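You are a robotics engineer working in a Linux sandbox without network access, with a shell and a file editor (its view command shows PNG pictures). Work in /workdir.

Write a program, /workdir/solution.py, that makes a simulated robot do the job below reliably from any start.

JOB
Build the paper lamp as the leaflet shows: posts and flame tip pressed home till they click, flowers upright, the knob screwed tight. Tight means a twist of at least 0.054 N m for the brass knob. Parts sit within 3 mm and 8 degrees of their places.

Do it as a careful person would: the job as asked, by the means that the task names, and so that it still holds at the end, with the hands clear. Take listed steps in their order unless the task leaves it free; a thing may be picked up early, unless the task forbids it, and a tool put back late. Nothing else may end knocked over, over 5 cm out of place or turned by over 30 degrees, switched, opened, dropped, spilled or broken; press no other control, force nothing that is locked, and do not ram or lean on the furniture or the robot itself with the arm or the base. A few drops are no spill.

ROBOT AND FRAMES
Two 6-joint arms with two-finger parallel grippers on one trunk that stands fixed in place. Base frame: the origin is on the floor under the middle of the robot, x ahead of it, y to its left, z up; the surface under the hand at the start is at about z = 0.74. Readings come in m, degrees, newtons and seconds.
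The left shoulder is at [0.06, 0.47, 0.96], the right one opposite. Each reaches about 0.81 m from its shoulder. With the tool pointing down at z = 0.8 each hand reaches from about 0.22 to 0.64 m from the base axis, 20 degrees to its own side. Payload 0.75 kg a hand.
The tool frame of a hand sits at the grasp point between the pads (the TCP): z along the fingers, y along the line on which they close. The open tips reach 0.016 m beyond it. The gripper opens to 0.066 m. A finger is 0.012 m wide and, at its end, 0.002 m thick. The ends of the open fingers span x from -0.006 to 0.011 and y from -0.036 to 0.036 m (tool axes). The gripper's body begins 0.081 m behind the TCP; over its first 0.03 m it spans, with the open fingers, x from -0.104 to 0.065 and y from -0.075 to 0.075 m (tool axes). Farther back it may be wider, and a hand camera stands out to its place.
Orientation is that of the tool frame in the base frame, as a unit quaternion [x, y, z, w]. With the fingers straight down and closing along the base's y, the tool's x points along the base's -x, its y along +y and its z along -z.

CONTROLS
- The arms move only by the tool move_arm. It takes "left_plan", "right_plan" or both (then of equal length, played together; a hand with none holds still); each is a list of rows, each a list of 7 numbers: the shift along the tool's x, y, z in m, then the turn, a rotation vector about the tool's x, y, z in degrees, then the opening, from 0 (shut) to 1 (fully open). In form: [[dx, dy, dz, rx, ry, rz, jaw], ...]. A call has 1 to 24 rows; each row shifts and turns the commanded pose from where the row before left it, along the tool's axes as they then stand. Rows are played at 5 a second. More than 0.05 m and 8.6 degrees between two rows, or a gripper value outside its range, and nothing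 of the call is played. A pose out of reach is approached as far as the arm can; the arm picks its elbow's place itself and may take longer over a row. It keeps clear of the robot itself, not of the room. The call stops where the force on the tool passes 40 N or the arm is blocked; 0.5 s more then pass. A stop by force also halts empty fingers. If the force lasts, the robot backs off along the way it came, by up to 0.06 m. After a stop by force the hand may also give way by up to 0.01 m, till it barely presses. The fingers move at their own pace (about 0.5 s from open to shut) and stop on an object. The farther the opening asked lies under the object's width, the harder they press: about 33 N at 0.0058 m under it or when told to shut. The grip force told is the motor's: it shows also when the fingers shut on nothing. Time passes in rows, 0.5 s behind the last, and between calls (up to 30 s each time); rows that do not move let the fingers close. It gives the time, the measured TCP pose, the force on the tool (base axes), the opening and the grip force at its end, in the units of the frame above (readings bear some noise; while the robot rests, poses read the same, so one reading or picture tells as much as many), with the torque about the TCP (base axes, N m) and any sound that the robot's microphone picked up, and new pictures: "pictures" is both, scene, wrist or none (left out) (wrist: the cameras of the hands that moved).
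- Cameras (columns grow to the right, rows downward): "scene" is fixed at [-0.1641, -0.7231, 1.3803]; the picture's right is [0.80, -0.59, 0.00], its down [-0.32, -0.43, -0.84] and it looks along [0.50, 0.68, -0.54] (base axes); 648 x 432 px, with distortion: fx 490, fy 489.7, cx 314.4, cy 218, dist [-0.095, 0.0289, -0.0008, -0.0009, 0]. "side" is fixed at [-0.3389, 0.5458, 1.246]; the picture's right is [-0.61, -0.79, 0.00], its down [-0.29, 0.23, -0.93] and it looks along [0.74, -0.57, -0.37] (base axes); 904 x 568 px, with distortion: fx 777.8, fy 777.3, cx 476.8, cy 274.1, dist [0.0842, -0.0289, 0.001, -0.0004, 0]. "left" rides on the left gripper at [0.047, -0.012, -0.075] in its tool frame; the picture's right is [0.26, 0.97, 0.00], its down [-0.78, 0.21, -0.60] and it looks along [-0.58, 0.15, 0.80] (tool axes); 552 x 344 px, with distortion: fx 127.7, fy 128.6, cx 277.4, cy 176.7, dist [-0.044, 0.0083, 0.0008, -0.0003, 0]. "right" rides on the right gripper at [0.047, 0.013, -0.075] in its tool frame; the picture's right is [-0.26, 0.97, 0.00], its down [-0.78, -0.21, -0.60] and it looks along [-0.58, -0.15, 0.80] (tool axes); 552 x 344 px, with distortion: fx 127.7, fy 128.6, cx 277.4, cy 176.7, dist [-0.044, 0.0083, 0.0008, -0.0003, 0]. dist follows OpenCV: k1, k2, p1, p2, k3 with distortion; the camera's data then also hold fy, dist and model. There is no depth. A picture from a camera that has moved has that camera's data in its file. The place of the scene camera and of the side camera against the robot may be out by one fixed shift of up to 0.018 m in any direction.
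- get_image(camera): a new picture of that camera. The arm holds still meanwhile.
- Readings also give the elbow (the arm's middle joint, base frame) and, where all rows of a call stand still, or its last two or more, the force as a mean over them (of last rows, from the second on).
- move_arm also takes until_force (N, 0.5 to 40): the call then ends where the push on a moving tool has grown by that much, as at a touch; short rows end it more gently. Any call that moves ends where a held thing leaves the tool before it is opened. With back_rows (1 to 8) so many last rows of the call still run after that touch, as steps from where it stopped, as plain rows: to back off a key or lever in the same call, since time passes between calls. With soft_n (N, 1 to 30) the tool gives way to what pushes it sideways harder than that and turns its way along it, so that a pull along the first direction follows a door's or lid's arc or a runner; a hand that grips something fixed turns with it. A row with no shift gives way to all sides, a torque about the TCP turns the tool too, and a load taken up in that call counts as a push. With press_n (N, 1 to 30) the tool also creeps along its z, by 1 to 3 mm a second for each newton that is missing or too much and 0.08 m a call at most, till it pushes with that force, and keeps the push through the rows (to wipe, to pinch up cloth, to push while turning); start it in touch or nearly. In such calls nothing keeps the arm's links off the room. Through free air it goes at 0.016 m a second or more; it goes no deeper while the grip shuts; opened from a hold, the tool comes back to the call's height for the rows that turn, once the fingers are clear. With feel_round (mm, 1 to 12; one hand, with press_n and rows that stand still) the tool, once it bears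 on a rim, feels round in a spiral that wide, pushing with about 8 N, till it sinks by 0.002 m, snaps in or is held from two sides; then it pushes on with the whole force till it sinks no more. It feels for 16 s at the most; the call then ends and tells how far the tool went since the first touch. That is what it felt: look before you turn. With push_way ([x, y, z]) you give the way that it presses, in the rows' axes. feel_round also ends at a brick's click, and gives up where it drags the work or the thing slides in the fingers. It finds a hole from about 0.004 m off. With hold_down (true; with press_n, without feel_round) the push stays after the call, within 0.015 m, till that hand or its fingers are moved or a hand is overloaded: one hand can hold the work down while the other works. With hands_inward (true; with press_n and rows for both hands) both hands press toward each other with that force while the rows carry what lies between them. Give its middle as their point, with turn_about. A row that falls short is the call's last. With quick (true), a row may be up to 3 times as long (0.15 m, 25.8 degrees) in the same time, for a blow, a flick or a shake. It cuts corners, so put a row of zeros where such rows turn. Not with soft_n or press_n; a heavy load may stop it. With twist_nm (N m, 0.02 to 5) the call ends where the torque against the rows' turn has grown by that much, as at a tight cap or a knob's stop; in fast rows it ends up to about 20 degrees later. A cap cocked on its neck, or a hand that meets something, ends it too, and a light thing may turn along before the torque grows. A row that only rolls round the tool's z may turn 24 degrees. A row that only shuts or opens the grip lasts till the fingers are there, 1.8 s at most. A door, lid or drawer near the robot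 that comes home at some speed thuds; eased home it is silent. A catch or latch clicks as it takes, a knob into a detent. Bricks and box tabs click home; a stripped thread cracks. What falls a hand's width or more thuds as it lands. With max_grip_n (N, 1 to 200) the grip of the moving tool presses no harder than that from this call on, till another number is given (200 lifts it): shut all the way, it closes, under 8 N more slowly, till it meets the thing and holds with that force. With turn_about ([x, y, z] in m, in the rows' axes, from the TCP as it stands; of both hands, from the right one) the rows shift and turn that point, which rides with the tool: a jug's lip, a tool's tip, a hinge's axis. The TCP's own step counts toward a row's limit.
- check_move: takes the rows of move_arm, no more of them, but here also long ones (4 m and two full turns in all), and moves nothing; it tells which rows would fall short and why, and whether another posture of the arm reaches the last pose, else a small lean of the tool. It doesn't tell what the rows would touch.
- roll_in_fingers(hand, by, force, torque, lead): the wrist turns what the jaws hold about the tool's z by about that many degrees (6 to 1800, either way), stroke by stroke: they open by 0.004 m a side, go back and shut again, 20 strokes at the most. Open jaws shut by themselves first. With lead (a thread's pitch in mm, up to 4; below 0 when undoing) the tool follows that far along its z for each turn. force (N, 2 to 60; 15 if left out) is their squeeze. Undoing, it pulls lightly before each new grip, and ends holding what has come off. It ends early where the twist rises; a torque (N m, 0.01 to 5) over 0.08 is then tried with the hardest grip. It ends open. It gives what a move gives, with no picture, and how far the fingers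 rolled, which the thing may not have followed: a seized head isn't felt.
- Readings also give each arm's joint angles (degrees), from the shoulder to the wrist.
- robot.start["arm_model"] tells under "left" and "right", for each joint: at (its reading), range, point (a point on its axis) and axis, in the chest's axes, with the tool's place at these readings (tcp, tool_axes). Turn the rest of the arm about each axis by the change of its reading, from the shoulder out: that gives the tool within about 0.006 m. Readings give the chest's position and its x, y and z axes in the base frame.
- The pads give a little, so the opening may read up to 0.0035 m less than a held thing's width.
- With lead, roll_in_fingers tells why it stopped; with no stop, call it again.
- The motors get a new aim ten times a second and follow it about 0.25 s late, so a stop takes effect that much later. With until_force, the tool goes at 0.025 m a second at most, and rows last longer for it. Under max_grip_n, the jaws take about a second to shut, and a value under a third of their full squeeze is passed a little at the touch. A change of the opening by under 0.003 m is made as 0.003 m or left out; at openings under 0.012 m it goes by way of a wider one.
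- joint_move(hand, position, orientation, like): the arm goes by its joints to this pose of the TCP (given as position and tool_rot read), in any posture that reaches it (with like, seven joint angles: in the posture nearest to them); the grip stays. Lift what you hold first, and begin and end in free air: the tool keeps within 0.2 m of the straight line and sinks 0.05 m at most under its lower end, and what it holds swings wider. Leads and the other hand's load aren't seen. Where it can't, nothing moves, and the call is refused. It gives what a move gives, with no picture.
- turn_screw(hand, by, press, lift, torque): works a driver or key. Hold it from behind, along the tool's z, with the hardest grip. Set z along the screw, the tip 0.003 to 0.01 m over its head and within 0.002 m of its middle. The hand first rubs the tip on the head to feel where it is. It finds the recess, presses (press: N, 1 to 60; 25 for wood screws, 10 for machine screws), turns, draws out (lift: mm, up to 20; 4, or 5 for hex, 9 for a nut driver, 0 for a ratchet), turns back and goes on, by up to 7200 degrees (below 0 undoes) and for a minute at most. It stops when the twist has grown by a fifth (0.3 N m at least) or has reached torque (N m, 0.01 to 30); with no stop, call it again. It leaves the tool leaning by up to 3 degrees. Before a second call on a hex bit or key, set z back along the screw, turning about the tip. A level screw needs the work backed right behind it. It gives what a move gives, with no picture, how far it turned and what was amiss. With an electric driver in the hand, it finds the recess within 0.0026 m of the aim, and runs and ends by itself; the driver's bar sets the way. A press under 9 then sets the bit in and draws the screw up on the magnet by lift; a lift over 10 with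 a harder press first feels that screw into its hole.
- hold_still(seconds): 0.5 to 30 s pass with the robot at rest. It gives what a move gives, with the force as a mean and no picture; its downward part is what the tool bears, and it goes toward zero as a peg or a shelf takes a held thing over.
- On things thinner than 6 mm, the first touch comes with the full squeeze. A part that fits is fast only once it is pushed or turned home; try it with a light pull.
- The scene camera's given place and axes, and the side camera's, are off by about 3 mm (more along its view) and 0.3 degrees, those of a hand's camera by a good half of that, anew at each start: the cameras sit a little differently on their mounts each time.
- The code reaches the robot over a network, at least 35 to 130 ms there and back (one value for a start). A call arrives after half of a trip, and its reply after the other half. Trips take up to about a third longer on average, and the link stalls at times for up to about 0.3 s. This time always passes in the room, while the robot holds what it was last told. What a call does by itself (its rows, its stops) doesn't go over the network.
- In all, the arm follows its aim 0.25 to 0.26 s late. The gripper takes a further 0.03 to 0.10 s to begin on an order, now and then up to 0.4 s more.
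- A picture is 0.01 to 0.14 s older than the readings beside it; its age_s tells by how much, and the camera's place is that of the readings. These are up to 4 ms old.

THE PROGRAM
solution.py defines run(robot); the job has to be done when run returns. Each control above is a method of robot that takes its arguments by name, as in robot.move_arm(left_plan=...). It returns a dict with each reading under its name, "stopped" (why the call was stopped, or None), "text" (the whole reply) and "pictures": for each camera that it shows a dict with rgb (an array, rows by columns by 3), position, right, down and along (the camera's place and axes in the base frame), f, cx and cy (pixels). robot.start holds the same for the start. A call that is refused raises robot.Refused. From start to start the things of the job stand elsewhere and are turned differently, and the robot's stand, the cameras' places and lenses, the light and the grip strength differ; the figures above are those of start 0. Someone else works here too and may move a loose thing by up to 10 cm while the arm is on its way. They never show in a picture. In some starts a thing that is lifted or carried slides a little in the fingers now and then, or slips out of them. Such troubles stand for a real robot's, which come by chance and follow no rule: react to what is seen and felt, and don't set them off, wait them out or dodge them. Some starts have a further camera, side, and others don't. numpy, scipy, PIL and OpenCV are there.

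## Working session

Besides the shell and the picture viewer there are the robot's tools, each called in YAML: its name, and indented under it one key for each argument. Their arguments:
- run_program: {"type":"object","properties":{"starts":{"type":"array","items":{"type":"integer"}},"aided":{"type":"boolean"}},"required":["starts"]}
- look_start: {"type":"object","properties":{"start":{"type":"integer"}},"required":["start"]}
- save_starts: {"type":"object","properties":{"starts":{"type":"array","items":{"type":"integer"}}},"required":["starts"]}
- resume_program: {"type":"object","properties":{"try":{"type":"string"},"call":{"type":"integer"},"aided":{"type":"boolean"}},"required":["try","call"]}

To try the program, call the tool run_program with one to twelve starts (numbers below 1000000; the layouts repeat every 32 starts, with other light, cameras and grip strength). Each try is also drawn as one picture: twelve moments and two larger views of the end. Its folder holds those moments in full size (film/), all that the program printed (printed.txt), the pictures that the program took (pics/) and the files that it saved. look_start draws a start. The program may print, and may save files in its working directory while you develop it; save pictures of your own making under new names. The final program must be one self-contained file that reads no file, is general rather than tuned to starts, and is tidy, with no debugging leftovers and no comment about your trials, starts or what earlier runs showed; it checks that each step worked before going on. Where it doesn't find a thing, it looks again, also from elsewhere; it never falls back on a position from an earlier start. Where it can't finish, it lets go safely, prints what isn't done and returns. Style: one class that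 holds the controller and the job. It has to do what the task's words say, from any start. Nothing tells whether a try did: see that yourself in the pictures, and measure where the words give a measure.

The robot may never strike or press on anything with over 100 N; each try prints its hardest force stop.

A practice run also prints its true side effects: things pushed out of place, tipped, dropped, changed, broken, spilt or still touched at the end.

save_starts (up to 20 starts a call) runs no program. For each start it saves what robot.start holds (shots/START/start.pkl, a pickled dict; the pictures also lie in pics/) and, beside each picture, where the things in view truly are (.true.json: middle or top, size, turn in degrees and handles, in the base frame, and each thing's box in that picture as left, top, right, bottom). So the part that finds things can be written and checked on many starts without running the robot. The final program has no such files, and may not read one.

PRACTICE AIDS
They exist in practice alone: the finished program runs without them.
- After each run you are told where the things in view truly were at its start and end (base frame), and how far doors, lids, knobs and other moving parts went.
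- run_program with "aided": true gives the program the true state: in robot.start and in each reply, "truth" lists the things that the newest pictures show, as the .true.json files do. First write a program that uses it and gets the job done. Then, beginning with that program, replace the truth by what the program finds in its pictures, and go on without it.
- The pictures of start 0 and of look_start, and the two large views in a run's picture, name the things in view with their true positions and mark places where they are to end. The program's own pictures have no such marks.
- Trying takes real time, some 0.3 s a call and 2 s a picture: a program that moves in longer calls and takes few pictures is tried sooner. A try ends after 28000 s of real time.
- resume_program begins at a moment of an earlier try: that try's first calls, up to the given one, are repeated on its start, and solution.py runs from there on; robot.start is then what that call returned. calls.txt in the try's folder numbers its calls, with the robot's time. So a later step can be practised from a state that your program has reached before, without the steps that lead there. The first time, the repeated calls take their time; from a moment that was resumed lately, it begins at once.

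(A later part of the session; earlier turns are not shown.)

```bash
cd /workdir && grep -v ' look ' runs/016*/log.txt | cut -c1-210 | sed 's/  */ /g' | head -120
```

```text
[ 87.1 #64] confirm flame 0.91 0.81 [ 4.11 -0.03 -0.34]
[ 87.1 #64] plan flame left 1.296677468457684 [ 17.86 26.42 132.55 80.16 35.71 33.42] [ 65.42 45.49 74.95 -53.84 51.97 95.15] 45.0
[ 99.5 #70] take flame 0.97 65 [-0.01 -0.01 -0.08]
[ 103.5 #74] gripped 0.0165 25.4 [-0.07 0.13 -0.21]
[ 104.7 #76] grip 0.94 42 [-0.05 0.30 -0.20] [-0.22 -0.04 0.02 -0.26 0.15 0.27] [ 0.18 0.39 0.38 0.87 0.89 0.87]
[ 114.9 #81] lamp 0.87 526 [ 0.78 0.73 747.77] -0.0681 [ 0.08 0.05 0.31 0.58 0.71 0.16]
[ 114.9 #81] grip 0.98 44 [ 0.24 0.05 -0.08] [-0.03 0.05 0.09 -0.09 -0.12 0.08] [ 0.27 0.39 0.58 0.84 0.87 0.85]
[ 114.9 #81] offset [-0.67 0.72 18.78]
[ 116.1 #82] hover [-0.13 0.06] 2.08
[ 116.9 #84] lamp 0.87 493 [ 0.53 0.66 747.93] 0.0549 [ 0.07 0.05 0.26 0.55 0.67 0.13]
[ 116.9 #84] grip 0.94 41 [ 0.04 0.01 0.07] [-0.08 0.01 -0.02 -0.04 0.00 0.04] [ 0.36 0.34 0.66 0.97 0.98 0.97]
[ 116.9 #84] PECK [-0.06 0.10 6.87] [ 0.19 0.13 6.63] [-1.5, 2.8, 7.0]
[ 118.1 #85] hover [-0.02 0.34] -1.25
[ 118.9 #86] hover [ 0.32 -0.82] 2.09
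[ 119.7 #87] hover [ 0.12 0.02] 3.29
[ 120.4 #89] lamp 0.88 495 [ 0.55 0.59 747.94] 0.0944 [ 0.06 0.05 0.26 0.58 0.69 0.12]
[ 120.4 #89] grip 0.97 43 [-0.05 0.02 0.03] [ 0.01 0.03 -0.06 -0.02 -0.00 0.02] [ 0.34 0.33 0.62 0.97 0.98 0.97]
[ 120.4 #89] PECK [-0.15 0.44 6.45] [-0.25 0.22 6.26] [-5.3, 8.4, 8.6]
[ 121.7 #90] hover [-0.14 0.48] -1.39
[ 122.4 #91] hover [-1.29 -1.17] 2.49
[ 123.2 #92] hover [-0.32 0.98] 2.41
[ 124.0 #93] hover [-0.43 -0.86] 1.69
[ 124.8 #94] hover [-0.77 -1.01] 1.19
[ 125.6 #95] hover [-0.53 -1.45] 2.79
[ 126.3 #97] lamp 0.84 471 [ 0.40 0.39 748.06] 0.0941 [ 0.07 0.04 0.25 0.54 0.66 0.12]
[ 126.3 #97] grip 0.97 43 [ 0.05 0.00 -0.03] [-0.01 0.01 0.05 -0.02 -0.02 0.02] [ 0.36 0.34 0.70 0.97 0.98 0.97]
[ 126.3 #97] PECK [-0.34 -0.24 6.29] [-0.18 -0.06 5.87] [-3.9, 5.3, 7.9]
[ 127.5 #98] hover [-0.09 -0.00] -2.01
[ 128.3 #99] hover [ 0.86 -0.07] 2.42
[ 129.1 #100] hover [ 0.30 -0.06] 3.71
[ 129.9 #102] lamp 0.83 466 [ 0.51 0.57 747.96] 0.074 [ 0.07 0.05 0.26 0.61 0.70 0.13]
[ 129.9 #102] grip 1.0 45 [-0.06 -0.00 0.05] [ 0.01 -0.01 -0.08 -0.01 -0.02 0.01] [ 0.35 0.35 0.64 0.97 0.98 0.97]
[ 129.9 #102] PECK [-0.33 0.74 5.68] [-0.49 0.42 6.02] [-4.3, 9.2, 6.9]
[ 131.2 #103] hover [ 0.16 -1.01] -1.96
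[ 132.0 #104] hover [-0.12 -0.47] 1.02
[ 132.7 #105] hover [-0.14 -0.46] 1.53
[ 133.5 #107] lamp 0.81 456 [ 0.56 0.65 747.89] 0.0697 [ 0.07 0.05 0.27 0.64 0.70 0.13]
[ 133.5 #107] grip 1.0 45 [-0.11 -0.02 0.05] [ 0.05 -0.03 -0.11 -0.01 -0.01 0.01] [ 0.35 0.35 0.62 0.97 0.98 0.97]
[ 133.5 #107] PECK [-0.67 0.77 6.20] [-0.87 0.72 6.13] [-1.8, 2.6, 5.7]
[ 134.7 #108] hover [-0.45 0.74] 0.78
[ 135.5 #109] hover [-0.17 -1.04] 2.77
[ 136.3 #110] hover [-0.51 0.50] 3.27
[ 137.0 #111] hover [-0.52 0.83] 3.37
[ 137.8 #112] hover [ 0.14 -0.48] 3.09
[ 138.6 #114] lamp 0.86 491 [ 0.54 0.57 747.94] 0.0739 [ 0.07 0.05 0.25 0.56 0.66 0.13]
[ 138.6 #114] grip 0.97 43 [ 0.03 -0.02 -0.02] [-0.01 -0.03 0.03 -0.00 -0.03 0.00] [ 0.35 0.34 0.66 0.97 0.98 0.97]
[ 138.6 #114] PECK [ 0.06 -0.11 6.25] [ 0.15 0.18 6.21] [-2.2, 2.3, 5.2]
[ 139.8 #115] hover [-0.27 0.38] -1.72
[ 140.6 #116] hover [-0.55 0.63] 7.94
[ 141.4 #117] hover [-0.20 0.30] 3.8
[ 142.2 #119] lamp 0.81 467 [ 0.53 0.55 747.96] 0.0507 [ 0.07 0.05 0.26 0.63 0.67 0.13]
[ 142.2 #119] grip 0.97 43 [-0.08 0.02 0.04] [ 0.03 0.04 -0.08 -0.06 0.01 0.05] [ 0.35 0.33 0.63 0.97 0.98 0.97]
[ 142.2 #119] PECK [-0.26 0.60 6.29] [-0.42 0.66 6.30] [-2.9, 3.7, 6.8]
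[ 143.4 #120] hover [-0.13 0.06] -1.7
[ 144.2 #121] hover [-0.65 1.09] 2.09
[ 144.9 #122] hover [-0.96 -0.99] 3.15
[ 145.7 #123] hover [-0.53 -0.50] 3.47
[ 146.5 #124] hover [-0.40 -0.04] 3.08
[ 147.3 #126] lamp 0.81 464 [ 0.56 0.60 747.92] 0.0241 [ 0.07 0.05 0.27 0.62 0.67 0.13]
[ 147.3 #126] grip 0.97 43 [-0.02 -0.02 0.01] [ 0.00 -0.04 -0.02 -0.01 0.01 0.01] [ 0.34 0.33 0.62 0.97 0.98 0.97]
[ 147.3 #126] PECK [-0.78 0.73 6.24] [-0.78 0.50 6.48] [0.0, -0.3, 5.0]
[ 148.7 #127] down [ 1.63 -1.04 5.55] [-2.2, 0.7, 10.1]
[ 149.4 #128] press 4 [ 1.60 -0.94 5.13] [-0.1, -2.9, 3.6] None
[ 150.2 #129] press 8 [ 1.61 -0.84 5.13] [-1.8, 3.2, 7.3] None
[ 151.1 #130] press 12 [ 1.61 -0.84 5.13] [1.1, -1.9, 11.0] None
[ 151.9 #131] press 16 [ 1.47 -0.66 4.21] [-0.5, 2.3, 13.7] None
[ 151.9 #132] !! move_arm None ['heard: snap']
[ 152.7 #132] press 20 [ 1.31 -0.28 0.30] [2.2, -5.1, 14.7] None
[ 153.4 #133] press 25 [ 0.38 -0.17 -0.82] [1.0, -4.2, 22.9] None
[ 154.4 #135] lamp 0.79 426 [ 0.55 0.35 747.88] 0.11 [ 0.07 0.05 0.27 0.60 0.67 0.13]
[ 154.4 #135] grip 0.79 34 [ 0.29 0.12 0.49] [-0.25 0.27 -0.09 0.02 -0.08 -0.03] [ 0.29 0.46 0.61 0.88 0.92 0.88]
[ 154.4 #135] end [ 0.68 0.08 -0.01]
[ 157.8 #139] SAVED flame 139
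[ 157.8 #139] plan post right 0.6843074556211177 [ 34.48 23.24 133.98 89.63 29.43 42.96] [ 70.91 37.34 97.42 -73.88 54.61 125.74] 54.99999999999999
[ 168.2 #145] take post 0 0.9 532 [ 0.28 -0.45 -0.24]
[ 171.5 #148] gripped 0.0151 24.5 [ 0.85 -0.09 0.28]
[ 172.7 #150] grip 0.77 396 [ 0.64 -2.52 3.41] [-1.02 -1.01 -0.67 0.03 0.95 1.26] [ 0.27 0.14 0.22 0.45 0.22 0.31]
[ 179.7 #155] lamp 0.88 501 [ 0.98 0.66 747.96] -0.46 [ 0.14 0.08 0.36 0.67 0.82 0.19]
[ 179.7 #155] grip 0.86 440 [ 2.37 -0.50 -0.28] [-0.10 -0.33 0.46 0.66 -0.42 0.02] [ 0.28 0.15 0.23 0.43 0.21 0.31]
[ 179.7 #155] offset [ 3.51 -2.90 26.85]
[ 180.9 #156] hover [ 0.15 -0.17] 3.07
[ 181.7 #158] lamp 0.66 409 [ 1.11 0.90 747.91] -0.46 [ 0.19 0.11 0.43 0.77 0.84 0.28]
[ 181.7 #158] grip 0.48 243 [ 0.34 -0.38 0.35] [-0.56 -0.25 0.22 0.56 0.14 -0.54] [ 0.60 0.19 0.45 0.81 0.60 0.62]
[ 181.7 #158] PECK [ 0.72 1.09 15.01] [ 0.87 0.58 15.52] [-1.6, -3.7, 11.0]
[ 182.9 #159] hover [ 0.26 -0.22] 3.54
[ 183.7 #161] lamp 0.63 394 [ 1.15 0.91 747.92] -0.42 [ 0.18 0.11 0.42 0.78 0.86 0.30]
[ 183.7 #161] grip 0.43 219 [-0.46 -0.20 0.00] [-0.02 0.10 0.01 0.40 0.41 -0.53] [ 0.58 0.20 0.51 0.82 0.62 0.64]
[ 183.7 #161] PECK [ 1.35 1.20 15.49] [ 1.22 1.07 15.71] [-2.6, -4.7, 12.6]
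[ 185.0 #162] hover [ 0.60 -0.00] 3.4
[ 185.7 #163] hover [ 0.61 -0.10] 3.4
[ 186.5 #164] hover [ 0.63 -0.08] 3.39
[ 187.3 #165] hover [ 0.63 -0.08] 3.39
[ 188.1 #166] hover [ 0.50 -0.04] 3.48
[ 188.8 #168] lamp 0.66 403 [ 1.32 0.99 747.87] -0.35 [ 0.18 0.11 0.41 0.76 0.85 0.32]
[ 188.8 #168] grip 0.5 251 [-0.54 -0.45 0.21] [-0.18 -0.06 -0.12 0.77 0.46 -0.87] [ 0.51 0.17 0.44 0.82 0.58 0.58]
[ 188.8 #168] PECK [ 0.78 1.28 15.05] [ 0.58 0.62 15.72] [-3.2, -6.4, 13.8]
[ 190.1 #169] hover [-0.29 -0.39] 3.66
[ 190.9 #170] hover [-0.24 -0.36] 3.68
[ 191.7 #172] lamp 0.67 411 [ 1.35 0.98 747.89] -0.39 [ 0.19 0.11 0.41 0.75 0.85 0.29]
[ 191.7 #172] grip 0.53 261 [-0.18 -0.33 0.21] [-0.18 0.02 -0.09 0.63 0.18 -0.74] [ 0.63 0.19 0.50 0.81 0.59 0.60]
[ 191.7 #172] PECK [ 0.24 1.01 15.50] [ 0.64 0.60 15.94] [-3.1, -4.8, 13.3]
[ 192.9 #173] hover [-0.28 -0.59] 3.79
[ 193.7 #174] hover [-0.17 -0.60] 3.79
[ 194.4 #175] hover [-0.17 -0.65] 3.78
[ 195.2 #176] hover [-0.10 -0.50] 3.79
[ 196.0 #178] lamp 0.6 369 [ 1.41 1.11 747.86] -0.35 [ 0.20 0.12 0.44 0.79 0.88 0.34]
[ 196.0 #178] grip 0.45 216 [-0.12 -0.30 0.07] [-0.20 -0.10 0.18 0.51 0.33 -0.49] [ 0.59 0.21 0.53 0.85 0.64 0.66]
[ 196.0 #178] PECK [ 0.61 0.84 15.82] [ 1.09 0.60 16.02] [-3.4, -5.5, 13.0]
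[ 197.2 #179] hover [ 0.32 -0.69] 3.86
[ 198.0 #180] hover [ 0.40 -0.59] 3.84
[ 198.8 #181] hover [ 0.46 -0.64] 3.85
[ 199.6 #182] hover [ 0.46 -0.64] 3.85
[ 200.4 #183] hover [ 0.34 -0.58] 3.93
[ 201.1 #184] hover [ 0.45 -0.62] 3.93
[ 201.9 #186] lamp 0.62 378 [ 1.52 1.31 747.87] -0.38 [ 0.20 0.12 0.44 0.77 0.88 0.33]
[ 201.9 #186] grip 0.49 230 [-0.41 -0.20 -0.04] [ 0.01 0.07 0.04 0.43 0.38 -0.47] [ 0.60 0.19 0.48 0.83 0.61 0.64]
[ 201.9 #186] PECK [ 1.37 1.02 15.85] [ 1.51 0.76 16.05] [-3.3, -3.5, 14.2]
[ 203.1 #187] hover [-0.21 -1.27] 3.46
[ 203.9 #188] hover [ 0.05 -0.72] 3.58
[ 204.7 #189] hover [ 0.05 -0.72] 3.58
```

```bash
cd /workdir && ls && wc -l src/*.py dev/hooks.py dev/e5.py
```

```text
build.py
dev
mont.py
old
pics
runs
shots
solution.py
src
start0
summ.py
   50 src/10_head.py
  123 src/20_geom.py
  149 src/30_camera.py
  243 src/40_shape.py
   76 src/50_parts.py
  110 src/55_find.py
   26 src/57_holds.py
  245 src/60_arm.py
  103 src/70_see.py
  192 src/80_handle.py
   29 src/85_job.py
   49 dev/hooks.py
   22 dev/e5.py
 1417 total
```

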